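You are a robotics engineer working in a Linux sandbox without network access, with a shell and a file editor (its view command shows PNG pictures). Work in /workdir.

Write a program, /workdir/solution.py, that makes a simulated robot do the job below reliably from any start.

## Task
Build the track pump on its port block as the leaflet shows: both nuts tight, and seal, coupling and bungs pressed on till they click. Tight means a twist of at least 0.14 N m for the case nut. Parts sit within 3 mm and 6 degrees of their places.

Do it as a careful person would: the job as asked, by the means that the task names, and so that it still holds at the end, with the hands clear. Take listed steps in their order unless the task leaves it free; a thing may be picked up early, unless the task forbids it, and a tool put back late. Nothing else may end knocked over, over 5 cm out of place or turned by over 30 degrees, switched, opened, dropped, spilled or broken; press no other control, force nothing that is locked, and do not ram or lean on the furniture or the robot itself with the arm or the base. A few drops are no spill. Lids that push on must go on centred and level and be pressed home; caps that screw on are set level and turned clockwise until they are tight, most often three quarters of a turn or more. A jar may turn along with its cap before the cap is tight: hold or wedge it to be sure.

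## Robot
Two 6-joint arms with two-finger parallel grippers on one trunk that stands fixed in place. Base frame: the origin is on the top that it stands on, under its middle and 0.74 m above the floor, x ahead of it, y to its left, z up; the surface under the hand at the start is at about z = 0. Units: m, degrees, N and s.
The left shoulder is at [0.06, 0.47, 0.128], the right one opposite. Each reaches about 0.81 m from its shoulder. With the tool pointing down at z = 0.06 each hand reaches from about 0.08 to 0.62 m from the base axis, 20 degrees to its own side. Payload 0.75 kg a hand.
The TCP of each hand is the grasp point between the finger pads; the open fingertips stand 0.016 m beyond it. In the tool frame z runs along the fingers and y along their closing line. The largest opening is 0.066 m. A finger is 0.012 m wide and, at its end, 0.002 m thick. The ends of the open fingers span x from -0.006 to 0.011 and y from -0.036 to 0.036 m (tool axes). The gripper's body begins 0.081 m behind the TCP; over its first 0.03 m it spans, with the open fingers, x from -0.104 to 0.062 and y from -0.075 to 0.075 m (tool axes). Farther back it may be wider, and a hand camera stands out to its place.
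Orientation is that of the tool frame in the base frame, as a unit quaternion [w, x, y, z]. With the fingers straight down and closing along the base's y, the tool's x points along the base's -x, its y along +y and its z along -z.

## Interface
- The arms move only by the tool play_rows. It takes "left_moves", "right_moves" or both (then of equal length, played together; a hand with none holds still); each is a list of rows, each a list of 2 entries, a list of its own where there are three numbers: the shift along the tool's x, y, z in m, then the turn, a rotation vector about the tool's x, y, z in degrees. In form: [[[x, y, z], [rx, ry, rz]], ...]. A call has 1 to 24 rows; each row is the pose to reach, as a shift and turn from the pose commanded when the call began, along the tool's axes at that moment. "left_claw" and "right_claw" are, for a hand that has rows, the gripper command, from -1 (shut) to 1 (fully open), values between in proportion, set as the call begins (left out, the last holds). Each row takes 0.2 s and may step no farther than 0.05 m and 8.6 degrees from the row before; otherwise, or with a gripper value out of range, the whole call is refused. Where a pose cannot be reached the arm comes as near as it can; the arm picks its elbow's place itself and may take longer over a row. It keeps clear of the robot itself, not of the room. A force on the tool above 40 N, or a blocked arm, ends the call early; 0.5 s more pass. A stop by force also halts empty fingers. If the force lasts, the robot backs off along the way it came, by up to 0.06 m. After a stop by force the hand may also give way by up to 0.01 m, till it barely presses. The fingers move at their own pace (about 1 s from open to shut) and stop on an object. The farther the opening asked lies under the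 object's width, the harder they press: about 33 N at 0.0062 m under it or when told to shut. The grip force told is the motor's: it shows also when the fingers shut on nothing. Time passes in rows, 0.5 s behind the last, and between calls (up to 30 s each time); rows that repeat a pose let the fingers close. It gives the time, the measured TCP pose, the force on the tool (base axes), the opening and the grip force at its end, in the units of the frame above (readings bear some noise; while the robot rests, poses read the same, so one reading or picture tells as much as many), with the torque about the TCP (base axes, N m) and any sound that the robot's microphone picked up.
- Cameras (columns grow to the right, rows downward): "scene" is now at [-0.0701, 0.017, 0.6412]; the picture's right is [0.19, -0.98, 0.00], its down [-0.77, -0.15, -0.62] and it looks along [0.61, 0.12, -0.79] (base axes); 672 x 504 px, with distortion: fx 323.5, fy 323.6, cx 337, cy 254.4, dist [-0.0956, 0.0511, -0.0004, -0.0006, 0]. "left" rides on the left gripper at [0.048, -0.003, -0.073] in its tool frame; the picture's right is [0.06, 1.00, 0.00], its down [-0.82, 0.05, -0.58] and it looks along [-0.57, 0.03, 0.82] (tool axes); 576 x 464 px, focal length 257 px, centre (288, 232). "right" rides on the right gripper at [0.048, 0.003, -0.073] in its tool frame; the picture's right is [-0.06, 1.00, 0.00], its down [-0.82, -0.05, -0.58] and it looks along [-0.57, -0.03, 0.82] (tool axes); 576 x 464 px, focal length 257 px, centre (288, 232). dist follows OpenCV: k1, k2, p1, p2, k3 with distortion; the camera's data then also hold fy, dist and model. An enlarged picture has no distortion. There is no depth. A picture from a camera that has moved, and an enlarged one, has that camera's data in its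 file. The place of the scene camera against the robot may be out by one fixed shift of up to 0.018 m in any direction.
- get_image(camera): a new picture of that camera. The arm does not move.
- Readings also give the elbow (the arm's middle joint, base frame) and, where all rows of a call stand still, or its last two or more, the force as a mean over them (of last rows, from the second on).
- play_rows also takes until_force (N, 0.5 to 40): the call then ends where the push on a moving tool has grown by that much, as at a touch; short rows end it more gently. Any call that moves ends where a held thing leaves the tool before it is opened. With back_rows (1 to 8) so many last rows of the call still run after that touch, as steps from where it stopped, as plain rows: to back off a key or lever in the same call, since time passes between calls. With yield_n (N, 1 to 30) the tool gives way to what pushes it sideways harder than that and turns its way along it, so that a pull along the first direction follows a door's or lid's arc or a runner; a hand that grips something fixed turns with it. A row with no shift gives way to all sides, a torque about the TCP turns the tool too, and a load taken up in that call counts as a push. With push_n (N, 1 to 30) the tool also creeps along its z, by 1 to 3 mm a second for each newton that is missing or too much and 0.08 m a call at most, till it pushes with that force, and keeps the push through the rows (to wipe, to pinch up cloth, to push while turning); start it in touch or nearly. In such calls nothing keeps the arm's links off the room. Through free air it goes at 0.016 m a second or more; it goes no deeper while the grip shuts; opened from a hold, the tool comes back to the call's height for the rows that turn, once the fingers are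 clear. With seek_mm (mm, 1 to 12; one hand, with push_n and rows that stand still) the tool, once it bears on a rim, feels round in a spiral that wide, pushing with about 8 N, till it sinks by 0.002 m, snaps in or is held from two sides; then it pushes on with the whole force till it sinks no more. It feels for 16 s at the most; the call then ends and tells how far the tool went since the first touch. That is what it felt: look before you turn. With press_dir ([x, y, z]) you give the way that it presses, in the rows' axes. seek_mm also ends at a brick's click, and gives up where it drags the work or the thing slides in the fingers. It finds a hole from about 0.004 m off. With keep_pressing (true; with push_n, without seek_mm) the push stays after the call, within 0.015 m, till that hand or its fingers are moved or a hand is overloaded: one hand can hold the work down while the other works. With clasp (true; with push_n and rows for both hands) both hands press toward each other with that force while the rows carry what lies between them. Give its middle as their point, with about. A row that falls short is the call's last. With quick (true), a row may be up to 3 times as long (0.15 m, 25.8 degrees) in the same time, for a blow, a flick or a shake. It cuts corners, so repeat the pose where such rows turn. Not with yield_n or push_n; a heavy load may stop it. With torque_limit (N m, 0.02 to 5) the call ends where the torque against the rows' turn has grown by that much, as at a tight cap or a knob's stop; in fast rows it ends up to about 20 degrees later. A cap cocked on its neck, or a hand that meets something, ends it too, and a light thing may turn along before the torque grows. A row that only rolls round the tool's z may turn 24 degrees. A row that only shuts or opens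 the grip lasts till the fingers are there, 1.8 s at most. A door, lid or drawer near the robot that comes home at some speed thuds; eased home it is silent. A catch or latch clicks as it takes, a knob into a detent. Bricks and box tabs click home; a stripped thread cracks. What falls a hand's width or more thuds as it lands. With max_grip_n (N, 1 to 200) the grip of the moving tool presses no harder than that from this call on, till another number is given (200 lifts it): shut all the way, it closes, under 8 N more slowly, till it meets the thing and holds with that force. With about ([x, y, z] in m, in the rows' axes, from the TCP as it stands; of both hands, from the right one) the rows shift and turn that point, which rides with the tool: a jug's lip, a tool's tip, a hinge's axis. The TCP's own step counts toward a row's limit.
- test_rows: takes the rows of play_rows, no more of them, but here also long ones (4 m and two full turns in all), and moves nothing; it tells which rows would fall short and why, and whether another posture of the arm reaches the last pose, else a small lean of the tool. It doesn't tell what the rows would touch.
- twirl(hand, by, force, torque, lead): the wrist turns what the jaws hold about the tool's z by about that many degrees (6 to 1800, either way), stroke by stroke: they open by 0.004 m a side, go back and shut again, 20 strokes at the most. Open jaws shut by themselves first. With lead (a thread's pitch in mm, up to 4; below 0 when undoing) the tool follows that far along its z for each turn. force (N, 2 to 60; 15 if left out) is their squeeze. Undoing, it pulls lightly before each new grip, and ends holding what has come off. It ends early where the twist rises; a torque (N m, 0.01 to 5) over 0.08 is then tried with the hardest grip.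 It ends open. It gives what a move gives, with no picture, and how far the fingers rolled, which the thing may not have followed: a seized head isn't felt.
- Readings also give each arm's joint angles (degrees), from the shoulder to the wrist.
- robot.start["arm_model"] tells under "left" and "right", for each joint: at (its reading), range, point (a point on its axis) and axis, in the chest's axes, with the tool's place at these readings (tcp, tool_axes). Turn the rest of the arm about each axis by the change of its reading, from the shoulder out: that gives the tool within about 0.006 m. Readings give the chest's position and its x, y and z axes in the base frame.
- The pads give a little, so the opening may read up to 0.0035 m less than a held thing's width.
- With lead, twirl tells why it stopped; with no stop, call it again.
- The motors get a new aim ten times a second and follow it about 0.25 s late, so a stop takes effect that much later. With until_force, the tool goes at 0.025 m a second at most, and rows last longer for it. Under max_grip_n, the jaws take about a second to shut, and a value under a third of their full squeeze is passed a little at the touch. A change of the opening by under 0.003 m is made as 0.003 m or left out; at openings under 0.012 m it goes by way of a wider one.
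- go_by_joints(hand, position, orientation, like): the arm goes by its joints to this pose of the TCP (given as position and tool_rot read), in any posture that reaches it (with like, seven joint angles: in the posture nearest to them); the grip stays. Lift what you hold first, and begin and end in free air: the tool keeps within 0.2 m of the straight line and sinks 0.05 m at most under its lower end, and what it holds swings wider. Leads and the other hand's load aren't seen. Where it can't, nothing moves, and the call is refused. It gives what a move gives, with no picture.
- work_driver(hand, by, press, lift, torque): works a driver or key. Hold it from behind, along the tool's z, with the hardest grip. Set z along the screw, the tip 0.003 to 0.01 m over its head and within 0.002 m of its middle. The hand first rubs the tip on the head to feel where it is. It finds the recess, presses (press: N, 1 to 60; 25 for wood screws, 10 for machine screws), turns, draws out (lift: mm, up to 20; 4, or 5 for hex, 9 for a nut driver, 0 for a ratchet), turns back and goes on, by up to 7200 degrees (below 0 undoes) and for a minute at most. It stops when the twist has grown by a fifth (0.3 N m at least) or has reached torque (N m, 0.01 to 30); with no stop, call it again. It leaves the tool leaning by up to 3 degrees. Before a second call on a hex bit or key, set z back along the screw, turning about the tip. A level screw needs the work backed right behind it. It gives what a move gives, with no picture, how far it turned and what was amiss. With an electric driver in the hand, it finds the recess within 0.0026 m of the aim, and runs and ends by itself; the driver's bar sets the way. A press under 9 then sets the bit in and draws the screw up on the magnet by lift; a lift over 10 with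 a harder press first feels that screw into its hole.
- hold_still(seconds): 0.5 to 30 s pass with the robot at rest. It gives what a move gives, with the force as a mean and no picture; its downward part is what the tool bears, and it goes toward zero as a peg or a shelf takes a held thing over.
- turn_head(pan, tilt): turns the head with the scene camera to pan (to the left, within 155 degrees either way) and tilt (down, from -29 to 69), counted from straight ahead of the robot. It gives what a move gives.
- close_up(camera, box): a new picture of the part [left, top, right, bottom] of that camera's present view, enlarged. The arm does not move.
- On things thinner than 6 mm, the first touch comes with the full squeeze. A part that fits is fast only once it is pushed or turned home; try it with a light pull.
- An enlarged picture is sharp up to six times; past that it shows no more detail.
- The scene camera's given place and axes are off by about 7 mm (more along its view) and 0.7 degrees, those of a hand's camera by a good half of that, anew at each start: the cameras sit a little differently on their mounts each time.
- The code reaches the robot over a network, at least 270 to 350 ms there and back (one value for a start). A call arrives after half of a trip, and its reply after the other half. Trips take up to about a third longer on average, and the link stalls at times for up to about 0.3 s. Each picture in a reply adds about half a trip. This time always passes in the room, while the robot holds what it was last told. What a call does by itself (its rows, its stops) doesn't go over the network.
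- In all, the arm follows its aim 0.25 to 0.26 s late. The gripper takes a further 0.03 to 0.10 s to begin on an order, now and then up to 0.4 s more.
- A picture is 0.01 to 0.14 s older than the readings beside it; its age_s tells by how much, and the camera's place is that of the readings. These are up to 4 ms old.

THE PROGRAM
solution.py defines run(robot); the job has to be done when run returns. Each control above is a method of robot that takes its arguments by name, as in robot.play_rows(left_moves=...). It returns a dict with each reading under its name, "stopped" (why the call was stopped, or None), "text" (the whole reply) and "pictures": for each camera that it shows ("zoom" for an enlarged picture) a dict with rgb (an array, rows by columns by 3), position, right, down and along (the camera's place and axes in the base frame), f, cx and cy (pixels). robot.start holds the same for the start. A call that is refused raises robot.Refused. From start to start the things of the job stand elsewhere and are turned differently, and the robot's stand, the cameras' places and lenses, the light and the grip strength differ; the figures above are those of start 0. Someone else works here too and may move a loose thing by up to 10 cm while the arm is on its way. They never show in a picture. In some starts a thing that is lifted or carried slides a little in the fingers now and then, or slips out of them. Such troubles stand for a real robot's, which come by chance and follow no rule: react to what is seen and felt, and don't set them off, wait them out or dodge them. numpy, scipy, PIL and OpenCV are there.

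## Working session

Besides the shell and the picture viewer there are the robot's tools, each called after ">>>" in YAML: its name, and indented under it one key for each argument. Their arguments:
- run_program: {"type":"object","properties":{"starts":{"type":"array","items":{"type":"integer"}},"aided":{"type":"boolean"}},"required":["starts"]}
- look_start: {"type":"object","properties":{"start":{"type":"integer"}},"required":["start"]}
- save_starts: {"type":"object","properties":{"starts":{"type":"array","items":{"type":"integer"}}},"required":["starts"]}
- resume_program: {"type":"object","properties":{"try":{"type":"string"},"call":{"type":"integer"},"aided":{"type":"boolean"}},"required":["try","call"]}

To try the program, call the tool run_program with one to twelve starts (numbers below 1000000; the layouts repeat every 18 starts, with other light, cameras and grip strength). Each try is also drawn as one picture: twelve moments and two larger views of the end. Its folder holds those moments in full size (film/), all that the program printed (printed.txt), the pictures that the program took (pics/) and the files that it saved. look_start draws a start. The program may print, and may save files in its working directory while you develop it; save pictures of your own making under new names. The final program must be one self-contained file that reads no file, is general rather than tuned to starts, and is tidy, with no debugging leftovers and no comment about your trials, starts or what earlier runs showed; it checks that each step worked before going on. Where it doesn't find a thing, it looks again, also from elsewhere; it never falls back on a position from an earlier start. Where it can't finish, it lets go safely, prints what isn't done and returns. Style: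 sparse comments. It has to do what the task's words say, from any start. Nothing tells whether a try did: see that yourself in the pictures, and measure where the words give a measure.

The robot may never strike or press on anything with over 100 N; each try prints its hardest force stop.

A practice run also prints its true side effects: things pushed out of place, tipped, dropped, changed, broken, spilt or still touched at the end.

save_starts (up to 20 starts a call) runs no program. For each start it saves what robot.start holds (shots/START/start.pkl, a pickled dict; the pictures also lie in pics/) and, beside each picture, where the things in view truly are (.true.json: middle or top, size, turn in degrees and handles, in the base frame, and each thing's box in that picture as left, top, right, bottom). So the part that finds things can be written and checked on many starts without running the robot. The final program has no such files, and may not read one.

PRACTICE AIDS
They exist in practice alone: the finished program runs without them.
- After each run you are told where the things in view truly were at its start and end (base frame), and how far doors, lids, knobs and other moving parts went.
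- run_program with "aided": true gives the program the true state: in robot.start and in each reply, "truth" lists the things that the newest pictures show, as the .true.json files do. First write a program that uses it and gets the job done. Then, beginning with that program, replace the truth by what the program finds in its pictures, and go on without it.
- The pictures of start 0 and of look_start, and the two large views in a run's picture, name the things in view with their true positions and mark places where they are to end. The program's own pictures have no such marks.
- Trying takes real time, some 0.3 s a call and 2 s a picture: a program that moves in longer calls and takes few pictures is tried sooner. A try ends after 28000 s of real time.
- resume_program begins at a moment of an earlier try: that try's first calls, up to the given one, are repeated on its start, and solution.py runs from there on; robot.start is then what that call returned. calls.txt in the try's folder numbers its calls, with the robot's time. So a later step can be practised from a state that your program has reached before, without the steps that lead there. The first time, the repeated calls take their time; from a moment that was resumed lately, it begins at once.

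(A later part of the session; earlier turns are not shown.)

```bash
cd /workdir && cp -r src tmp/src_057 && wc -l src/*.py && timeout 560 python3 tools/dry.py 5 2>&1 | tail -20
```

```text
   153 src/a_kin.py
   180 src/b_solids.py
   146 src/c_shapes.py
   160 src/d_vision.py
    64 src/e_calibration.py
   248 src/f_arm.py
    81 src/g_room.py
   374 src/h_finding.py
   227 src/i_hands.py
   339 src/j_workplace.py
   333 src/k_pump.py
    14 src/z_run.py
  2319 total
5 (l0)(r20) pla:l0(l0) bar:l0 l0(l0) l15(l0) r0 RELAY l0(l0) r0 RELAY l0(l0) r0 RELAY l0(l0) l15(l0) r50 RELAY l0(l0) sha:l0 bea:l0 cas:l10 nut:r0 RELAY nut:l0 nut:r0 RELAY nut:l0 sea:l0(l0) cou:l10(l0) bun:l20(l20) bun:l30(r20) sim 1297s cpu 42s
```

```bash
cd /workdir && cat exp/drops.py && cat exp/d1.py && cat exp/common.py
```

```text
CASE_AT=[(380,467),(203,339),(484,349),(444,129),(404,417),(514,422),(477,399),(457,380),(461,392),(287,374),(466,364),(557,417),(372,154),(365,-65),(499,360),(443,396),(360,217),(488,404)]
TRUE_NAME=lambda shape:{'shaft':'pump shaft','seal':'shaft seal','case':'pump case'}.get(short(shape),short(shape))
DROPS=[];D=dict(left=0,at=(0,1),rng=None,job=None,views=True)
def lost_truth(job,shape):
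    for t in REC.truth:
        if TRUE_NAME(shape) not in t['name']: continue
        c=np.array(t['centre'])*1000+SHIFT
        known=[(p.place+p.top)/2 for p in job.loose+job.fixed if p.shape is shape]
        if shape is PISTON and BARREL in job.built and t['tilt']<4 and c[2]<70 and norm((c-job.block.place)[:2])<25: continue
        if all(norm(c-k)>9 for k in known): return t
def view_poses(job,c,distance=190):
    out=[]
    for arm in job.arms:
        az=bearing(c-SHOULDER[arm.side])
        for lean,roll in itertools.product((0,10,20,35,50),(0,60,-60,120,-120)):
            R=rot_z(az)@rot_y(-lean)@rot_z(roll)@DOWN
            tool=pose(c-R@(np.array([-0.25,0,0.968])*distance+arm.calibration.mount[:3,3]),R)
            cost=posture_cost(arm,tool,5)
            if cost<15 and clearance(hand_points(tool,FULL_OPENING),job.obstacles(),20)>15:
                eye=(tool@arm.calibration.mount)[:3,3]
                hidden=any(o.hides(c[None]+UP*4,eye,-1)[0] for o in job.obstacles() if o.gap(c[None]+UP*4,5)>0)
                out.append((cost+lean/5+50*hidden,arm,tool,unit(eye-c)))
    return sorted(out,key=lambda o:o[0])
def keep(v): return dict(tag=v.tag,pose=v.pose,focal=v.focal,centre=v.centre,blockers=v.blockers)
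def drop(job,where):
    hold=job.hold;arm,shape,rng=hold.arm,hold.shape,D['rng'];D['left']-=1
    try: arm.slide(raised(pose(arm.tool[:3,3],rot(np.r_[rng.normal(0,5,2),0])@arm.tool[:3,:3]),2),hold=0)
    except Trouble: pass
    start=hold.thing.place
    arm.load=0;arm.set_opening(min(arm.opening+8,66),4);arm.look();t=lost_truth(job,shape);job.hold=None
    arm.slide(arm.above(arm.tool,30))
    if not t: arm.look();t=lost_truth(job,shape)
    job.park(*job.arms);job.scene.whole();t=lost_truth(job,shape) or t
    rec=dict(shape=shape,truth=t,start=start,n=REC.n,views=[],shift=SHIFT.copy())
    say('DROP',short(shape),where,start-job.block.place,'->',t and (np.array(t['centre'])*1000+SHIFT-job.block.place,'tilt',t['tilt'],t['foot_top_z']))
    if t and D['views']:
        c=np.array(t['centre'])*1000+SHIFT;poses=view_poses(job,c,170+shape.extent/2)
        if poses:
            other=[p for p in poses if angle_between(p[3],poses[0][3])>22][:1]
            for _,a,tool,_ in poses[:1]+other:
                try: job.approach(a,tool,66);rec['views'].append(keep(a.look(c+grid(*[(-1,1)]*3)*(0.45*shape.extent+12),10)));rec['truth']=lost_truth(job,shape) or t
                except Trouble: pass
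    rec['job']=dumps(job);DROPS.append(rec);open('drops.pkl','wb').write(dumps(DROPS));checkpoint(job,'d%d'%len(DROPS))
    raise Trouble('the %s was dropped'%shape.name)
_take_aim=Pump.take_aim
def take_aim(job,goal,base,place):
    if D['left']>0:
        hold=job.hold;arm=hold.arm;seating=SEATINGS[hold.shape];u=D['rng'].uniform(*D['at'])
        if u<1:
            way=route(arm,arm.joints_for(hold.tool_for(at_height(goal,seating.entry+22))),job.obstacles(),arm.opening,Thing(hold.shape,hold.grip),arm.load>3)
            rows=[arm.joints]
            for q in way: rows+=arm.rows_between(rows[-1],q,30)
            k=int(max(u,0)*len(rows))
            if k: arm.follow(rows[1:k+1])
        else:
            goal=_take_aim(job,goal,base,place)
            if u>1.15: arm.slide(hold.tool_for(at_height(goal@pose(np.r_[D['rng'].normal(0,1.5,2),0]),seating.entry+12)))
        hold.check();drop(job,'%.2f'%u)
    if D.get('park'):
        hold=job.hold;shape=hold.shape;job.let_go();part=job.loose.pop();job.fixed.append(part);job.wanted[shape]-=1;raise Parked()
    return _take_aim(job,goal,base,place)
Pump.take_aim=take_aim
class Parked(Exception): pass
def give_up(job,shape):
    say('TROUBLE FAILED',short(shape),'drop',len(DROPS))
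    try: job.let_go()
    except Trouble: pass
    job.hold=job.entered=None;job.wanted[shape]-=1;t=DROPS and DROPS[-1]['truth']
    if t:
        c=np.array(t['centre'])*1000+SHIFT
        if not any(p.shape is shape and norm((p.place+p.top)/2-c)<25 for p in job.loose):
            T=pose(c,rot_z(t['yaw'])@rot_y(t['tilt']))@pose(-UP*shape.height/2);job.fixed.append(Thing(shape,T))
        for p in [p for p in job.loose if p.shape is shape and norm((p.place+p.top)/2-c)<25]: job.loose.remove(p);job.fixed.append(p)
A_PLAN=[(PLATE,3,1.3),(BARREL,3,1.3),(PISTON,2,.9),(PISTON,2,.9),(SHAFT,2,.8),(BEARING,2,.8),(CASE,3,.8),(NUT,2,.8),(SEAL,2,.8),(COUPLING,3,.8),(BUNG,2,1.3),(BUNG,2,1.3)]
def run_mode(job,mode):
    rng=D['rng']
    if mode=='A':
        D['park']=True
        for shape,n,upto in A_PLAN:
            D.update(left=n,at=(0.1,upto))
            place={CASE:pose(R=rot_z(90)),COUPLING:pose(R=rot_z(-90)),NUT:pose(STUDS[rng.integers(2)]),BUNG:pose(PORTS[rng.integers(2)]),PISTON:pose(BORES[0])}.get(shape,pose())
            try: job.fit(shape,job.block,place);say('fell into its seat')
            except Parked: say('parked')
            except Trouble: give_up(job,shape)
        return
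    for k,(shape,base,place) in enumerate(job.steps()):
        if k<getattr(job,'done',0): continue
        D.update(left=mode.get(short(shape),0),at=mode.get('at',(0.6,1.3)))
        if mode.get('stop')==short(shape): break
        try: job.fit(shape,base,place)
        except Trouble:
            give_up(job,shape)
            if shape is not PISTON: job.built.setdefault(shape,Thing(shape,at_height(base.pose@place,SEATINGS[shape].home)))
            if shape in (PLATE,BARREL,SHAFT,CASE): break
def experiment(robot,job):
    c=[np.array(t['centre'][:2])*1000 for t in REC.truth if t['name']=='pump case']
    layout=int(np.argmin([norm(c[0]-x) for x in CASE_AT])) if c and not job else -1
    if job: resume(job)
    else: job=Pump(robot);job.prepare()
    D['rng']=np.random.default_rng(int(abs(job.block.place[0]*1000)));say('layout',layout)
    run_mode(job,MODES.get(layout,MODES[-1]));job.park(*job.arms);say('END drops',len(DROPS),{short(k):v for k,v in job.wanted.items() if v})
MODES={-1:'A',2:dict(piston=1,shaft=2,bearing=2,case=2,stop='nut'),4:dict(nut=2,seal=3,coupling=3,bung=2)}
NAME={PLATE:'plate',BARREL:'barrel',PISTON:'piston',SHAFT:'shaft',BEARING:'bearing',CASE:'case',SEAL:'seal',COUPLING:'coupling',NUT:'nut',BUNG:'bung'}
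def short(shape): return shape.name.split()[-1]
def tr(shape,near):
    T=true_of({'shaft':'pump shaft','seal':'shaft seal','case':'pump case'}.get(short(shape),short(shape)),near-SHIFT)
    return 'true %s z%s yaw%d tilt%d'%(T[0][0]+SHIFT[:2]-near[:2],T[0][1],T[0][2],T[0][3]) if T and norm(T[0][0]-near[:2])<150 else ''
SHIFT=np.zeros(3)
def safe(f,/,*a,**k):
    try: return f(*a,**k) if f else None
    except Exception as e: LINES.append('logging failed: %r'%e)
def wrap_method(cls,name,after=None,before=None):
    f=getattr(cls,name)
    def g(self,*a,**k):
        x=safe(before,self,*a,**k)
        r=f(self,*a,**k)
        safe(after,self,r,x,*a,**k)
        return r
    setattr(cls,name,g)
_T=Trouble.__init__
def _t(self,*a): _T(self,*a);say('TROUBLE',*a)
Trouble.__init__=_t
def _stock(self,r,x,finder): say('stock',' '.join('%s%s(%d,%d)'%(short(t.shape)[:3],'L'*(tilt_of(t.pose)>45),*t.place[:2]) for t in self.loose[x:]),'missing',{short(k):v for k,v in self.missing().items()})
wrap_method(Workplace,'take_stock',_stock,lambda s,f:len(s.loose))
def _block(self,r,x):
    say('block',self.block.place,'%.2f'%bearing(self.block.pose[:3,0]))
    SHIFT[:2]=self.block.place[:2]-np.round(self.block.place[:2]/50)*50
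wrap_method(Workplace,'find_block',_block)
wrap_method(Workplace,'calibrate',lambda s,r,x,arm:say('cal',arm.side,len(arm.calibration.sightings),arm.calibration.errors.round(1),np.array([small_twist(b@arm.calibration.camera(q)@T) for q,T,b,w in arm.calibration.sightings]).std(0)))
wrap_method(Calibration,'add_touch',before=lambda s,q,p,h:say('touch %.1f'%(apply(s.tool(q),p)[2]-h)))
wrap_method(Workplace,'locate',lambda s,f,x,arm,t,*a:say('  locate',short(t.shape),f.count,'%.2f'%f.support,f.pose[:3,3]-t.place,'yaw %.1f'%wrap(bearing(f.pose[:3,1])-bearing(t.pose[:3,1])),tr(t.shape,f.pose[:3,3])))
wrap_method(Workplace,'take_hold',before=lambda s,p,*a:say('PICK',short(p.part.shape),p.part.place,p.arm.side,'lean %d cost %.1f'%(round(angle_between(p.grip[:3,2],-UP)),p.cost),p.opening))
wrap_method(Workplace,'touching_pose',lambda s,r,x,*a:say('  touch with',r[0].side,round(angle_between(r[1][:3,2],-UP))))
wrap_method(Workplace,'set_down',before=lambda s,g:say('RELAY to',g[:3,3]))
wrap_method(Workplace,'inspect',lambda s,f,x,shape,place:say('INSPECT',short(shape),place.round(),'->',f.thing and ('%.2f merit %d tilt %d'%(f.support,f.merit,tilt_of(f.thing.pose)),f.thing.middle.round(1)),tr(shape,place)))
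wrap_method(Finder,'arrivals',lambda s,r,x,*a:say('arrivals',[p.round().tolist() for p in r[:5]]))
wrap_method(Pump,'look_at_seat',lambda s,r,x,*a:say('SEAT',s.entered and s.entered.place))
wrap_method(Hold,'look',lambda s,f,x:say('  in hand %.1f'%s.arm.opening,f.count,'%.2f'%f.support,small_twist(s.grip@inverse(x))[[1]],s.grip[:3,3]-x[:3,3],tr(s.shape,s.thing.place),'z %.1f'%s.thing.place[2]),lambda s:s.grip)
wrap_method(Hold,'settle',lambda s,f,x,T:say('  settled in',REC.n-x,s.thing.place-T[:3,3]),lambda s,T:REC.n)
wrap_method(Arm,'lower',lambda s,r,x,tool,point,*a,**k:say('  lower to %.1f in'%apply(tool,point)[2],REC.n-x,s.miss(tool,point),'fz',REC.log[-1][3].get(s.side+'_ft_force',[0]*3)[2],'w %.1f'%s.opening,'CLICK'*s.clicked),lambda s,*a,**k:REC.n)
TW=[]
wrap_method(Arm,'roll',lambda s,r,x,by,**k:TW.append('%d:%d'%(round(by),round(s.twist*100))) if by>0 else (say('  stroke',' '.join(TW),'w %.1f'%s.opening),TW.clear()))
wrap_method(Pump,'screw',lambda s,r,x,*a:(say('  stroke',' '.join(TW)),TW.clear()))
def _fitted(self,r,x,shape,base,place):
    self.done=getattr(self,'done',0)+1;checkpoint(self,'%d'%self.done)
wrap_method(Pump,"fit",_fitted)
wrap_method(Workplace,'prepare',lambda s,r,x:checkpoint(s,'0'))
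_init=Pump.__init__
def resume(job):
    if not hasattr(job,'sounds'):
        job.sounds=[]
        for a in job.arms: a.sounds=job.sounds;a.read(REC.start)
        for a in job.arms: a.take_up(a.joints+a.lead(a.joints,np.zeros(6)))
    SHIFT[:2]=job.block.place[:2]-np.round(job.block.place[:2]/50)*50
    steps=Pump.steps;n=getattr(job,'done',0)
    Pump.steps=lambda s:itertools.islice(steps(s),n,UNTIL);Pump.prepare=lambda s:None
    Pump.__new__=lambda c,r:job;Pump.__init__=lambda s,r:None
UNTIL=None
def experiment(robot,job):
    if job: resume(job)
    final_run(robot);say('END cpu %.0f'%time.process_time())
```

```bash
cd /workdir && cat src/j_workplace.py
```

```text
# ---------------------------------------------------------------- the workplace

# Views of the block for calibration: lean, sway, roll, distance.
BLOCK_VIEWS = [(10, 0, 0, 290), (25, 15, -50, 290), (15, -15, -100, 290), (30, 0, -140, 300), (45, -10, -20, 380),
               (20, 15, 60, 280), (25, -15, 110, 290), (10, 0, 150, 280), (5, 10, 20, 250)]
# Views of the table from a hand: the turn toward the other arm, and the distance from the shoulder.
TABLE_VIEWS = [(45, 420), (15, 420), (75, 420), (60, 230), (0, 230)]
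TIPPING = {PLATE: (70, 76), BEARING: (50, 62), SEAL: (40, 52), NUT: (35, 45)}


class Workplace:
    """What is known about the table, and the handling of things on it."""

    def __init__(self, robot):
        self.robot, self.scene = robot, Camera(robot, "scene")
        self.sounds = []
        self.arms = [Arm(robot, side, self.sounds) for side in SIDES]
        self.fixed = [Thing(POST, pose())] + [Thing(ARM_FOOT, pose(SHOULDER[side] * [1, 1, 0])) for side in SIDES]
        self.loose, self.doubted, self.wanted = [], [], collections.Counter(PARTS)
        self.disturbed, self.dropped, self.taken = set(), False, []
        self.block = self.scene_pose = self.first_picture = self.hold = self.entered = None

    def obstacles(self, *left_out):
        return [thing for thing in self.fixed + self.loose + [self.entered] if thing and thing not in left_out]

    def travel(self, arm, tool):
        """The joints' friction can pass for a force and stop the arm, which then goes on more slowly."""
        hold = self.hold if self.hold and self.hold.arm is arm else None
        for pace in (30, 15, 8):
            load, gently = hold and Thing(hold.shape, hold.grip), arm.load > 3 or pace < 30
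            arrived = arm.follow(route(arm, arm.joints_for(tool), self.obstacles(), arm.opening, load, gently), pace)
            if hold:
                hold.check()
            if arrived:
                return
        raise Trouble("the %s arm is stopped on its way" % arm.side)

    def rest_pose(self, arm):
        return pose(SHOULDER[arm.side] + [290, 0, 150], DOWN)

    def park(self, *arms):
        for arm in arms:
            if norm(arm.miss(self.rest_pose(arm), np.zeros(3))) > 40:
                self.travel(arm, self.rest_pose(arm))

    def approach(self, arm, tool, opening):
        """Brings an empty hand to a pose, once the other one is out of its way."""
        self.park(*[other for other in self.arms if other is not arm])
        if abs(arm.opening - opening) > 3:
            arm.set_opening(opening, 2)
        self.travel(arm, tool)

    def prepare(self):
        for arm in self.arms:
            arm.take_up(arm.joints_for(self.rest_pose(arm)))
        self.robot.turn_head(pan=0, tilt=58)
        views = self.find_block()
        finder = Finder(views, TABLE, self.fixed)
        for stance in FIXTURES:
            self.fixed += finder.fixture(stance)
        self.take_stock(finder)
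        self.first_picture = finder.bare_picture()
        for arm in self.arms:
            self.calibrate(arm)
            self.feel_fingertips(arm)
        self.search_further(views)

    def find_block(self):
        """Finds the block, which then tells where the scene camera truly is."""
        for _ in range(3):
            views = self.scene.tiles(self.scene.whole().pose, TABLE, 4)
            finder = Finder(views, TABLE, self.fixed)
            fits = [sight_block(finder.view, T, 3) for _, T in finder.candidates(BLOCK_STANCE, 3)]
            fit = max(fits, key=lambda fit: fit.support, default=None)
            if fit and fit.support > 0.5:
                self.block = Thing(BLOCK, pose(fit.pose[:3, 3] * [1, 1, 0], rot_z(bearing(fit.pose[:3, 0]))))
                self.fixed.append(self.block)
                self.scene_pose = self.block.pose @ inverse(fit.pose) @ views[0].pose
                for view in views:
                    view.pose = self.scene_pose
                return views
        raise Trouble("the port block is not in sight")

    def missing(self):
        return self.wanted - collections.Counter(part.shape for part in self.loose + [self.entered] if part)

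    def take_stock(self, finder):
        for shape, count in self.missing().items():
            stances = [stance for stance in STANCES + FALLEN_STANCES * (shape in self.disturbed) if stance.shape is shape]
            self.loose += finder.parts(stances, count, self.doubted)
        for part in self.loose:
            if part.shape is SHAFT and tilt_of(part.pose) < 10 and all(thing.shape is not SHAFT_STAND for thing in self.fixed):
                self.fixed.append(Thing(SHAFT_STAND, pose(part.place * [1, 1, 0])))

    def search_further(self, scene_views):
        """Looks for what is missing from the hands, then on top of block and rack, and last at the doubted places."""
        sights = [(scene_views, TABLE)]
        for (turn, distance), arm in itertools.product(TABLE_VIEWS, self.arms):
            if self.missing():
                azimuth = -turn * np.sign(SHOULDER[arm.side][1])
                tool = pose(SHOULDER[arm.side] + rot_z(azimuth) @ [distance, 0, 130], hand_turn(azimuth, 0))
                self.approach(arm, tool, FULL_OPENING)
                area = (SHOULDER[arm.side] + rot_z(azimuth) @ [distance + 110, 0, 0])[:2, None] + [-300, 300]
                sights.append((arm.scan(area), area))
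                self.take_stock(Finder(*sights[-1], self.obstacles()))
        for sight, base in itertools.product(sights, self.fixed):
            if self.missing() and base.shape in (BLOCK, RACK):
                self.take_stock(Finder(*sight, self.obstacles(), base))
        if self.missing() and self.doubted:
            self.doubted.clear()
            for sight in sights:
                self.take_stock(Finder(*sight, self.obstacles()))

    def survey(self, shape, hints=()):
        """Finds the loose parts anew; for a lost part of this shape it also looks where it was taken, and at the hints."""
        self.park(*self.arms)
        views = self.scene.tiles(self.scene_pose, TABLE, 4)
        for view in views:
            view.pose = self.scene_pose
        self.dropped |= bool(self.missing())
        earlier, self.loose = self.loose, []
        finder = Finder(views, TABLE, self.obstacles())
        self.take_stock(finder)
        self.check_finds(earlier)
        if self.missing()[shape]:
            finder.view.blockers = self.obstacles()
            arrivals = finder.arrivals(self.first_picture, shape)
            self.track_down(shape, arrivals[:1] + list(hints) + arrivals[1:4] + self.taken)
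        earlier += self.loose
        self.search_further(views)
        self.check_finds(earlier)

    def check_finds(self, earlier):
        """Once something has been dropped, a part in a new place may be leaning or upside down."""
        for part in list(self.loose):
            known = any(other.shape is part.shape and norm(other.top - part.top) < 6 for other in earlier)
            if self.dropped and not known:
                self.loose.remove(part)
                find = self.inspect(part.shape, part.middle)
                differs = find.support and (norm(find.thing.top - part.top) > 5 or angle_between(find.thing.pose[:3, 2], part.pose[:3, 2]) > 6)
                self.loose.append(find.thing if differs else part)

    def track_down(self, shape, places):
        best = NO_FIND
        for place in places:
            if best.support < 0.7:
                best = max(best, self.inspect(shape, place), key=lambda find: find.support)
        self.loose += [best.thing] if best.support else []

    def inspect(self, shape, place):
        """Looks from two sides for a part that lies any way up near a place."""
        half, obstacles, options, views = 0.45 * shape.extent + 12, self.obstacles(), [], []
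        probes = place + UP * 3 + np.vstack([spokes(6) * half / 3, [0, 0, 0]])
        for arm, lean, sway, roll in itertools.product(self.arms, (0, 15, 30, 45), (0, 25, -25), (0, 90, -90)):
            tool = self.viewing_pose(arm, place, lean, sway, roll, 170 + shape.extent / 2)
            if tool is not None:
                eye = apply(tool, arm.calibration.mount[:3, 3])
                hidden = np.any([thing.hides(probes, eye, -0.5) for thing in obstacles], axis=0).mean()
                cost = 60 * hidden + posture_cost(arm, tool, 5) + angle_between(eye - place, UP) / 5
                options.append((cost, arm, tool, eye - place))
        while options and len(views) < 2:
            _, arm, tool, sight = options.pop(int(np.argmin([option[0] for option in options])))
            with contextlib.suppress(Trouble):
                self.approach(arm, tool, FULL_OPENING)
                views.append(arm.look(place + grid(*[(-half, half)] * 3)))
                options = [(cost + 5 * (other is not arm), other, tool, way) for cost, other, tool, way in options
                           if angle_between(way, sight) > 24]
        find = find_freely(views, shape, place, obstacles) if len(views) == 2 else NO_FIND
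        return find if find.support > (0.58 if shape is NUT else 0.47) and not is_doubted(find.thing, self.doubted) else NO_FIND

    def viewing_pose(self, arm, place, lean, sway, roll, distance):
        """The pose from which the hand's camera sees a place, if the hand has room there."""
        R = rot_z(bearing(place - SHOULDER[arm.side])) @ rot_y(-lean) @ rot([sway, 0, 0]) @ rot_z(roll) @ DOWN
        tool = pose(place - R @ (np.array([-0.25, 0, 0.968]) * distance + arm.calibration.mount[:3, 3]), R)
        if posture_cost(arm, tool, 5) < 10 and clearance(hand_points(tool, FULL_OPENING), self.obstacles(), 30) > min(28, distance / 10):
            return tool
        return None

    def calibrate(self, arm):
        for lean, sway, roll, distance in BLOCK_VIEWS:
            for more in range(0, 35, 5):
                tool = self.viewing_pose(arm, apply(self.block.pose, UP * BLOCK_TOP), lean + more, sway, roll, distance)
                if tool is not None:
                    self.approach(arm, tool, FULL_OPENING)
                    view = arm.look()
                    fit = sight_block(view, self.block.pose, 8 if len(arm.calibration.sightings) < 2 else 2.5)
                    if fit.support > 0.6 and fit.count > 150:
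                        arm.calibration.add(view, fit, self.block.pose)
                    break
        if len(arm.calibration.sightings) < 4:
            raise Trouble("the %s hand's camera did not find the block" % arm.side)

    def touching_pose(self, arms, spots, opening, rise):
        """The arm and the most upright free pose for the fingertips to touch one of the spots, along its x."""
        options = []
        for arm, spot, lean in itertools.product(arms, spots, (0, 3, 6, 10, 15, 20, 25, 30, 40)):
            tool = spot @ pose(R=hand_turn(0, lean))
            tool = tool @ pose(-lowest_tip(tool))
            cost = posture_cost(arm, tool, rise) + lean / 2
            if cost < np.inf:
                joints = arm.calibration.joints(tool)
                sideways = abs(arm.motion(joints, lowest_tip(tool))[2, 3])
                options.append((cost + 12 * sideways + np.abs(joints - arm.joints).max() / 40, arm, tool))
        best, best_cost, obstacles = None, 80, self.obstacles(self.entered)
        for cost, arm, tool in sorted(options, key=lambda option: option[0]):
            if cost < best_cost:
                cost += crowding(arm, raised(tool, 8), opening, obstacles)
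                best, best_cost = ((arm, tool), cost) if cost < best_cost else (best, best_cost)
        if best is None:
            raise Trouble("no hand has room there")
        return best

    def feel_fingertips(self, arm):
        """Touches the block once, to learn how far the fingertips reach beyond the camera."""
        spots = [self.block.pose @ pose([-56, 0, BLOCK_TOP], rot_z(turn)) for turn in range(0, 360, 15)]
        _, tool = self.touching_pose([arm], spots, 12, 30)
        self.approach(arm, raised(tool, 12), 12)
        arm.press(raised(tool, -2), FINGERTIP, 3)
        arm.calibration.add_touch(arm.joints, lowest_tip(arm.tool), BLOCK_TOP)
        arm.slide(raised(tool, 15))

    def locate(self, arm, thing, doubt, turn_doubt=12, height_doubt=0.0):
        """Fits a thing whose pose is roughly known in a close picture from the hand."""
        corners = np.vstack([thing.corners + UP * way * height_doubt for way in (1, -1)])
        view = arm.look(corners, 6 + doubt * 1.5)
        view.blockers += [other for other in self.obstacles(thing, self.entered) if norm(other.place - thing.place) < 200
                          and other.corners[:, 2].max() > corners[:, 2].min() + 1]
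        view.blockers += [self.hold.thing] if self.hold else []
        frame, free = pose(thing.top), thing.shape.period > 0 or thing.lies
        starts = [twisted(thing.pose, frame, np.r_[0, 0, turn, 0, 0, rise])
                  for turn in span(turn_doubt * free, 3) for rise in span(height_doubt, 2)]
        found, _ = search(view, thing.shape, starts, frame, grid([0], [0], [0], span(doubt, 0.7), span(doubt, 0.7), [0]), 0.7)
        frame = pose(Thing(thing.shape, found).top)
        return Fit(view, thing.shape, found, frame, [0.2, 0.2, 10 if free else 0.01, 5, 5, 1.5], 1.2 * view.pixels_per_mm(frame[:3, 3]))

    def take_hold(self, plan, opening=0):
        part, arm, depth = plan.part, plan.arm, GRIPS[plan.part.shape][1]
        self.approach(arm, arm.above(part.pose @ plan.grip, depth + 28), plan.opening)
        fit = self.locate(arm, part, 10)
        self.doubted.append(part)
        if fit.support < 0.4:
            raise Trouble("the %s is not where it was" % part.shape.name)
        part.pose = fit.pose
        tool = part.pose @ plan.grip
        arm.settle(raised(tool, max(depth + 3, 8)), FINGERTIP, 1.3, 2)
        arm.slide(tool, FINGERTIP, 5)
        arm.lower(tool, FINGERTIP, 0)
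        arm.set_opening(opening, 6)
        self.hold = Hold(arm, part)
        self.loose.remove(part)
        self.taken = [part.middle]
        self.hold.check()
        self.doubted.remove(part)

    def pick(self, plan):
        arm, shape = plan.arm, plan.part.shape
        self.take_hold(plan)
        arm.load = GRIPS[shape][2]
        arm.slide(arm.above(arm.tool, 45 if shape is SHAFT else 25))
        self.hold.check()
        self.hold.look()

    def release(self, gap=7):
        arm, part = self.hold.arm, self.hold.thing
        tool, arm.load, self.hold = arm.tool, 0, None
        arm.ease_off()
        arm.set_opening(min(GRIPS[part.shape][0] + gap, FULL_OPENING), 4)
        arm.slide(arm.above(tool, max(part.corners[:, 2].max() - apply(tool, lowest_tip(tool))[2], 0) + 24))

    def swing_up(self, part):
        """The lying case is too heavy to keep its angle in the fingers; in a light grip it swings onto its foot."""
        plan, share = plan_swing(part, self.arms, self.obstacles(part))
        if plan.cost > 90 or hinge_of(part)[2, 3] > 7:
            self.shove(part)
            raise Trouble("no hand can stand the %s up" % part.shape.name)
        arm, (width, _, weight) = plan.arm, GRIPS[part.shape]
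        self.take_hold(plan, width - 4)
        path, arm.load = swing(part, arm.tool, share), weight / 2
        arm.follow([arm.joints_for(tool) for tool in path[1:]], 10, 2, 0)
        self.release(FULL_OPENING)
        self.survey(part.shape)

    def shove(self, part):
        plan = plan_shove(part, self.arms, self.obstacles(part))
        if plan:
            arm, start, end = plan
            rise = part.corners[:, 2].max() - apply(start, FINGERTIP)[2] + 20
            self.approach(arm, arm.above(start, rise), 0)
            arm.settle(start, FINGERTIP, 1.5, 2)
            arm.slide(end)
            arm.slide(arm.above(blend(arm.tool, start, 0.3), rise))
            self.dropped = True

    def set_down(self, goal):
        hold = self.hold
        self.travel(hold.arm, hold.tool_for(raised(goal, 25)))
        hold.look()
        hold.settle(raised(goal, 6))
        hold.lower(raised(goal, -1.5), 0)
        self.loose.append(Thing(hold.shape, goal))
        self.release()

    def free_places(self, part, arms):
        """Places on the table with room all round, the handiest for the arms first."""
        places = grid(range(150, 480, 25), range(-330, 340, 25), [0])
        obstacles = self.obstacles(part)

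        def cost(place):
            room = clearance(place + grid([0], [0], [3, 20]), obstacles, 120.0) - part.shape.radius
            distances = [norm((place - SHOULDER[arm.side])[:2]) for arm in arms]
            return 3 * max(0, 70 - room) + sum(max(0, far - 480, 330 - far) for far in distances) + norm(place - part.place) / 20

        return [pose(place) for place in sorted(places, key=cost)]

    def plan_relay(self, parts, taker):
        """The best plan to stand one of the parts up at a place where the taker reaches it well."""
        best = Plan(np.inf)
        for arm in self.arms:
            for goal, part in itertools.product(self.free_places(parts[0], {arm, taker})[:2], parts):
                best = plan_grasp(part, goal, 25, [arm], SIDE_LEANS if part.lies else LEANS, self.obstacles(part), best=best)
        return best

    def plan_turn(self, part, best, plan_onward):
        """A better plan, if there is one, that lays a fallen part on its side, where the plan for its next move is a good one.

        A flat part is set on its rim instead, at a tilt from which it tips onto its underside."""
        shape, obstacles = part.shape, self.obstacles(part)
        for arm in self.arms:
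            goals = []
            for place, turn, tilt in itertools.product(self.free_places(part, [arm])[:2], range(0, 360, 45), TIPPING.get(shape, [90])):
                turn += bearing(SHOULDER[arm.side] - place[:3, 3])
                laid = Thing(shape, place @ pose(R=rot_z(turn) @ rot_y(tilt)) @ pose(-UP * shape.height / 2))
                laid.pose = raised(laid.pose, -laid.corners[:, 2].min())
                if clearance(apply(laid.pose, shape.skin), obstacles, 10) > 8 and (tilt < 90 or plan_onward(laid, part, arm).cost < 30):
                    goals.append(laid.pose)
            best = plan_carry(part, goals, arm, obstacles, best)
        return best
```

```bash
cd /workdir && cat src/k_pump.py src/z_run.py
```

```text
# ---------------------------------------------------------------- building the pump

# Heights of a part's foot: at home, at its lowest in the fingers, at the first touch.
# Most force: to try the entry, while it is held, on its top. Last, the opening of the fingertips that press on its top.
Seating = collections.namedtuple("Seating", "home held entry probe push most opening")
SEATINGS = {
    PLATE: Seating(30, 34.5, 36.8, 0, 0, 8, 40),
    BARREL: Seating(36, 36, 36.8, 0, 0, 8, 50),
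    PISTON: Seating(44, 58, 78, 12, 16, 32, 0),
    SHAFT: Seating(14, 14, 78, 4, 16, 16, 0),
    BEARING: Seating(86, 86, 157, 4, 12, 12, 36),
    CASE: Seating(30, 30, 157, 0, 12, 12, 34),
    NUT: Seating(111, 118, 118.7, 0, 0, 0, 21),
    SEAL: Seating(126, 131, 157, 4, 12, 32, 21),
    COUPLING: Seating(141, 145, 157, 8, 8, 32, 17),
    BUNG: Seating(19, 23, 28, 8, 8, 32, 12),
}
KEYED, CLICKING = (CASE, COUPLING), (SEAL, COUPLING, BUNG)
# A leaning hand gives way sideways when it pushes hard, and gets little hold on a flat nut.
MOST_LEAN = {PISTON: 15, NUT: 15}
# Shifts and turns to try where a part does not go in.
NUDGES = [(0, 0, 0), (0, 0, 0), (1.5, 0, 2), (-1.5, 0, -2), (0, 1.5, -2), (0, -1.5, 2), (0, 0, 4), (0, 0, -4),
          (2, 2, 0), (-2, -2, 0), (-2, 2, 0), (2, -2, 0)]
TIGHT, TURN_PER_MM = 0.25, 288


def pressing_spots(part):
    """The coupling is pressed on the corners of two jaws, which lie level with its axis."""
    if part.shape is COUPLING:
        return [part.pose @ pose(jaw @ [-1.5, 0, COUPLING.height], jaw @ rot_z(180)) for jaw in JAWS]
    return [pose(part.top, rot_z(turn)) for turn in range(0, 360, 15)]


class Pump(Workplace):
    def __init__(self, robot):
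        super().__init__(robot)
        self.built = {}

    def steps(self):
        """The leaflet's steps: the part, and its place in the frame of the thing that it goes by."""
        yield PLATE, self.block, pose()
        yield BARREL, self.block, pose()
        for bore in BORES:
            yield PISTON, self.built[BARREL], pose(bore)
        yield SHAFT, self.built[BARREL], pose()
        yield BEARING, self.built[BARREL], pose()
        yield CASE, self.block, pose(R=rot_z(90))
        for stud in STUDS:
            yield NUT, self.built[CASE], pose(rot_z(90) @ stud)
        yield SEAL, self.built[CASE], pose()
        yield COUPLING, self.block, pose(R=rot_z(-90))
        for port in PORTS:
            yield BUNG, self.block, pose(port)

    def build(self):
        self.prepare()
        for shape, base, place in self.steps():
            self.fit(shape, base, place)

    def fit(self, shape, base, place):
        """Carries out a step; after any trouble it looks where things are, and goes on from there."""
        arm = None
        self.sounds.clear()
        for attempts_left in range(7, -1, -1):
            try:
                return self.finish(arm or self.bring(shape, base, place))
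            except Trouble as trouble:
                if not attempts_left:
                    raise
                print("Looking again:", trouble)
            self.let_go()
            self.disturbed.add(shape)
            seat, least_support = base.pose @ place, 0.25 if self.entered else 0.5
            arm = (self.entered or self.missing()[shape]) and self.look_at_seat(shape, seat, least_support)
            if not arm:
                self.survey(shape, self.spots_near(shape, seat))
                arm = self.missing()[shape] and self.look_at_seat(shape, seat, 0.3)
            if not arm and self.missing()[shape] == self.wanted[shape]:
                raise Trouble("the %s is not in sight" % shape.name)

    def spots_near(self, shape, seat):
        """Where a part that has missed its entry may lie on top of the pump."""
        height = SEATINGS[shape].entry + min(shape.radius, shape.height / 2) - 6 * (shape is NUT)
        shares = {PISTON: (0.7, -0.6), NUT: (1, 0.65)}.get(shape, (1,))
        return [self.block.place + (seat[:3, 3] - self.block.place) * [share, share, 0] + UP * height for share in shares]

    def look_at_seat(self, shape, seat, least_support):
        """Looks whether a part is on its way in, anywhere between its entry and its home; returns the arm that saw it."""
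        seating = SEATINGS[shape]
        way = seating.entry - seating.home
        self.entered = Thing(shape, at_height(seat, seating.entry))
        arm, tool = self.touching_pose(self.arms, pressing_spots(self.entered), 40, 25)
        self.approach(arm, raised(tool, 25), 40)
        midway = Thing(SEATED_NUT if shape is NUT else shape, at_height(seat, seating.home + way / 2))
        seen = self.locate(arm, midway, 2.5, 30, way / 2 + 1)
        self.entered = Thing(shape, at_height(seat, seen.pose[2, 3])) if seen.support > least_support else None
        return self.entered and arm

    def fetch(self, shape, goal):
        """Picks up a part in a grasp that suits the goal, if need be by way of a handier place; returns the goal."""
        arms = sorted(self.arms, key=lambda arm: norm(goal[:3, 3] - SHOULDER[arm.side]))
        leans = [lean for lean in LEANS if abs(lean) <= MOST_LEAN.get(shape, 90)]
        if shape is NUT:
            arms = [arm for arm in arms if self.screwing_lean(arm, goal[:3, 3]) <= self.screwing_lean(arms[0], goal[:3, 3])]

        def plan(part, origin, best=Plan(np.inf)):
            if part.lies and shape is not SHAFT:
                return best
            rise = SEATINGS[shape].entry + 22 - goal[2, 3]
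            return plan_grasp(part, goal, rise, arms, SIDE_LEANS if part.lies else leans, self.obstacles(origin), shape in KEYED, best)

        def plan_onward(laid, origin, arm):
            if shape is SHAFT:
                return plan(laid, origin)
            return plan_grasp(laid, pose(laid.place * [1, 1, 0]), 25, [arm], SIDE_LEANS, self.obstacles(origin))

        for part in [part for part in self.loose if part.lies and part.shape is shape is CASE]:
            self.swing_up(part)
        for relays_left in (3, 2, 1, 0):
            parts = [part for part in self.loose if part.shape is shape]
            if not parts:
                raise Trouble("the %s is not in sight" % shape.name)
            best = functools.reduce(lambda best, part: plan(part, part, best), parts, Plan(np.inf))
            movable = [part for part in parts if relays_left and not (part.lies and shape is CASE)]
            relay = self.plan_relay(movable, arms[0]) if movable and best.cost > 10 and shape is not SHAFT else Plan(np.inf)
            if relay.cost > 60 or relay.cost + plan(Thing(shape, relay.goal), relay.part).cost + 3 > best.cost:
                relay = Plan(min(best.cost, 80))
            for part in movable:
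                if part.lies and relay.cost > 32:
                    relay = self.plan_turn(part, relay, plan_onward)
            if not relay.part:
                break
            self.pick(relay)
            self.set_down(relay.goal)
            if relay.part.lies and shape in TIPPING:
                self.survey(shape, [Thing(shape, relay.goal).middle])
        if best.cost > 70:
            self.shove(parts[0])
            raise Trouble("no grasp suits the %s" % shape.name)
        self.pick(best)
        return best.goal

    def bring(self, shape, base, place):
        """Takes a part to its place, as far as the fingers can hold it; returns the arm."""
        goal = self.fetch(shape, at_height(base.pose @ place, SEATINGS[shape].held))
        arm = self.hold.arm
        self.insert(goal, base, place)
        self.entered = Thing(shape, at_height(pose(apply(base.pose, place[:3, 3]), goal[:3, :3]), SEATINGS[shape].held))
        if shape is not NUT:
            self.release()
        return arm

    def take_aim(self, goal, base, place):
        """From above the entry, looks at the held part and at the thing that it goes by; returns the goal as seen there."""
        hold, seating = self.hold, SEATINGS[self.hold.shape]
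        self.travel(hold.arm, hold.tool_for(at_height(goal, seating.entry + 22)))
        hold.look()
        seen = self.locate(hold.arm, base, 2, 24 if hold.shape is PISTON else 12)
        if seen.support < 0.45 or seen.count <= 20 or norm(seen.pose[:2, 3] - base.place[:2]) > 3.5:
            return goal
        if hold.shape is PISTON:
            base.pose = pose(base.place, rot_z(bearing(seen.pose[:3, 0])))
        return at_height(pose(apply(seen.pose, place[:3, 3]), goal[:3, :3]), seating.held)

    def insert(self, goal, base, place):
        """A piston that misses its bore may turn the barrel and swing in the fingers: it takes aim anew, and soon gives up."""
        hold, seating, piston = self.hold, SEATINGS[self.hold.shape], self.hold.shape is PISTON
        inside, enough = (seating.entry - 5, seating.entry - 9) if piston else (seating.entry - 3.3, seating.held + 2.5)
        height = seating.entry
        for tried, (x, y, turn) in enumerate(NUDGES):
            if tried and not (piston and height > inside):
                hold.look()
            elif tried < 3:
                goal, height = self.take_aim(goal, base, place), seating.entry
            else:
                break
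            aim = goal @ pose([x, y, 0], rot_z(turn * (hold.shape in KEYED)))
            hold.settle(at_height(aim, height + 3))
            if seating.entry - seating.held < 5:
                if hold.has_slid():
                    hold.settle(at_height(aim, height + 3))
                hold.arm.press(hold.tool_for(raised(aim, -2)), hold.grip[:3, 3], 0 if hold.shape is NUT else 2)
                return
            if height < inside or hold.lower(at_height(aim, inside - 2.2), seating.probe) < 2.2:
                if seating.held + hold.lower(aim, seating.push) < enough:
                    return
            height = min(hold.thing.place[2], seating.entry)
            hold.arm.ease_off()
        raise Trouble("the %s does not go in" % hold.shape.name)

    def finish(self, arm):
        """Brings the entered part home; nuts and pistons are checked by feel, the others also by sight."""
        shape, seating = self.entered.shape, SEATINGS[self.entered.shape]
        part = Thing(shape, at_height(self.entered.pose, seating.home))
        if shape is NUT:
            self.screw(arm, part.place)
        elif self.entered.place[2] > seating.home + 2 or shape in CLICKING + (PISTON,):
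            arm = self.press_home(part)
        if shape not in (NUT, PISTON):
            seen = self.locate(arm, part, 3, 12 if shape in KEYED else 30)
            if seen.support < 0.3 or norm(seen.pose[:2, 3] - part.place[:2]) > 3:
                raise Trouble("the %s does not sit in its place" % shape.name)
            if shape is BARREL:
                part.pose = pose(part.place, rot_z(bearing(seen.pose[:3, 0])))
        if shape is PISTON:
            self.built[BARREL].shape = FILLED_BARREL[8 - self.wanted[PISTON]]
        else:
            self.built[shape] = part
            self.fixed.append(part)
        self.entered = None
        self.wanted[shape] -= 1

    def press_home(self, part):
        """Presses on a part's top with the fingertips, and feels or hears whether it is home; returns the arm."""
        seating, clicking = SEATINGS[part.shape], part.shape in CLICKING
        way = min(seating.entry, self.entered.place[2] + 20) + 3 - seating.home
        arm, tool = self.touching_pose(self.arms, pressing_spots(part), seating.opening, way + 10)
        tip = lowest_tip(tool)
        self.approach(arm, raised(tool, way + 10), seating.opening)
        for _ in range(3):
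            arm.settle(raised(tool, way), tip, 1.0)
            arm.lower(tool if clicking else raised(tool, 1.5), tip, seating.most, clicking and not arm.clicked)
            if not clicking and arm.miss(tool, tip)[2] < 3:
                arm.press(raised(tool, -2), tip, min(np.clip(arm.push + 6, 16, 28), seating.most))
            left = arm.miss(tool, tip)[2]
            arm.ease_off()
            arm.slide(arm.above(tool, way + 10))
            if left < -5:
                self.entered = None
                raise Trouble("the %s is not in its place" % part.shape.name)
            if (arm.clicked and left < 3) if clicking else left < 2.5:
                return arm
            if left < 0 and arm.push > 24:
                print("The %s sinks no further, but no click was heard" % part.shape.name)
                return arm
        raise Trouble("the %s is not home" % part.shape.name)

    def screwing_pose(self, arm, spot, lean, roll=0.0):
        """The fingertips' middle is at the spot, and the last joint at the given roll."""
        tool = pose(spot, hand_turn(bearing(spot - SHOULDER[arm.side]), lean)) @ pose(-UP * 16)
        joints = arm.calibration.joints(tool)
        return tool if joints is None else tool @ pose(R=rot_z(roll - joints[5]))

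    def screwing_lean(self, arm, spot):
        for lean in range(30):
            joints = arm.calibration.joints(raised(self.screwing_pose(arm, spot, lean), 8))
            if joint_margin(joints) > 7:
                return lean
        return 30

    def grip_nut(self, arm, spot, roll, seated):
        """Takes the nut on its stud; too wide a grip has caught the flange, too narrow a one the bare stud."""
        lean = self.screwing_lean(arm, spot)
        for _ in range(4):
            tool = self.screwing_pose(arm, spot, lean, roll)
            arm.settle(tool, UP * 16, 0.9)
            if seated:
                arm.press(raised(tool, -1), UP * 16, 1)
            arm.set_opening(0, 4)
            if 10 < arm.opening < 15.5:
                return
            spot, seated = spot + UP * (1.5 if arm.opening > 10 else -2), False
            arm.set_opening(SEATINGS[NUT].opening)
        arm.slide(arm.above(arm.tool, 20))
        self.entered = None
        raise Trouble("the nut is not on its stud")

    def stroke(self, arm, free, step):
        """Turns the gripped nut, in steps beyond the turn that is known to be free; a tight nut may prise the fingers open."""
        spot, narrowest = apply(arm.tool, UP * 16), arm.opening
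        for _ in range(25):
            start, narrowest = arm.joints[5], min(narrowest, arm.opening)
            if start > 152 or arm.opening < 10 or norm(apply(arm.tool, UP * 16) - spot) > 7:
                break
            if free > 0:
                through = arm.roll(min(24 + free, 160 - start), 5 * (free > 4 * TURN_PER_MM), torque_limit=0.2)
                free = through * (free - arm.joints[5] + start)
            else:
                arm.roll(min(step if arm.twist < 0.09 else 9, 160 - start))
            if arm.twist > TIGHT or arm.twist > TIGHT - 0.05 and arm.opening > narrowest + 0.6:
                return True
        return False

    def screw(self, arm, home):
        """Turns the nut down till two grips in a row find it tight."""
        seating, turned, tight_grips = SEATINGS[NUT], 0.0, 0
        gripped = self.hold and not self.hold.lost and angle_between(self.hold.grip[:3, 2], -UP) < 3
        if not self.hold:
            arm = min(self.arms, key=lambda arm: norm(home - SHOULDER[arm.side]))
            turned = np.clip(seating.entry + 1.5 - self.entered.place[2], 0, 7) * TURN_PER_MM
            tool = self.screwing_pose(arm, home, self.screwing_lean(arm, home) + 3, 155)
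            self.approach(arm, arm.above(tool, 20), seating.opening)
        self.hold = None
        while tight_grips < 2 and turned < 12.5 * TURN_PER_MM:
            if not gripped:
                arm.set_opening(seating.opening)
                if norm((apply(arm.tool, UP * 16) - home)[:2]) > 4.5:
                    arm.slide(raised(self.screwing_pose(arm, home, self.screwing_lean(arm, home), arm.joints[5]), 12))
                arm.roll(-60 * min((arm.joints[5] + 160) // 60, 2 if tight_grips else 5))
                height = max(5 - turned / TURN_PER_MM, 0)
                self.grip_nut(arm, home + UP * height, arm.joints[5], height == 0)
            gripped, start, spot = False, arm.joints[5], apply(arm.tool, UP * 16)
            tight_grips = tight_grips + 1 if self.stroke(arm, 6 * TURN_PER_MM - turned, 12 if tight_grips else 24) else 0
            drift = apply(arm.tool, UP * 16) - spot
            lifted_off = drift[2] > 2 and turned < TURN_PER_MM
            if lifted_off:
                arm.press(shifted(arm.tool, -drift - UP), UP * 16, 2)
            turned += 20 if lifted_off else max(arm.joints[5] - start, 20)
        arm.set_opening(seating.opening)
        arm.slide(raised(self.screwing_pose(arm, home, self.screwing_lean(arm, home) + 4, arm.joints[5]), 20))
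        if tight_grips < 2:
            raise Trouble("the nut does not come tight")
        if turned < 4 * TURN_PER_MM:
            raise Trouble("the nut binds before it is down")

    def let_go(self):
        """Sets down what is held, and lifts the hand clear."""
        hold = self.hold
        if hold and not hold.lost:
            try:
                if norm(hold.thing.place[:2] - self.block.place[:2]) < 80:
                    hold.arm.slide(hold.arm.above(hold.arm.tool, max(SEATINGS[hold.shape].entry + 15 - hold.thing.place[2], 0)))
                part = hold.thing
                spot = self.free_places(part, [hold.arm])[0][:3, 3]
                turn = bearing(spot - SHOULDER[hold.arm.side]) - bearing(part.place - SHOULDER[hold.arm.side])
                self.set_down(pose(spot, rot_z(turn) @ rot_onto(part.pose[:3, 2], UP) @ part.pose[:3, :3]))
            except Trouble:
                if self.hold and not hold.lost:
                    hold.arm.lower(raised(hold.arm.tool, -hold.thing.corners[:, 2].min()), hold.grip[:3, 3], 0)
        if self.hold:
            self.release()


def run(robot):
    pump = Pump(robot)
    try:
        pump.build()
    except (Trouble, robot.Refused) as trouble:
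        print("Stopped:", trouble)
        print("Not done:", ", ".join("%d x %s" % (count, shape.name) for shape, count in pump.wanted.items() if count))
    try:
        pump.let_go()
        pump.park(*pump.arms)
    except (Trouble, robot.Refused) as trouble:
        print("The hands are not clear:", trouble)
```

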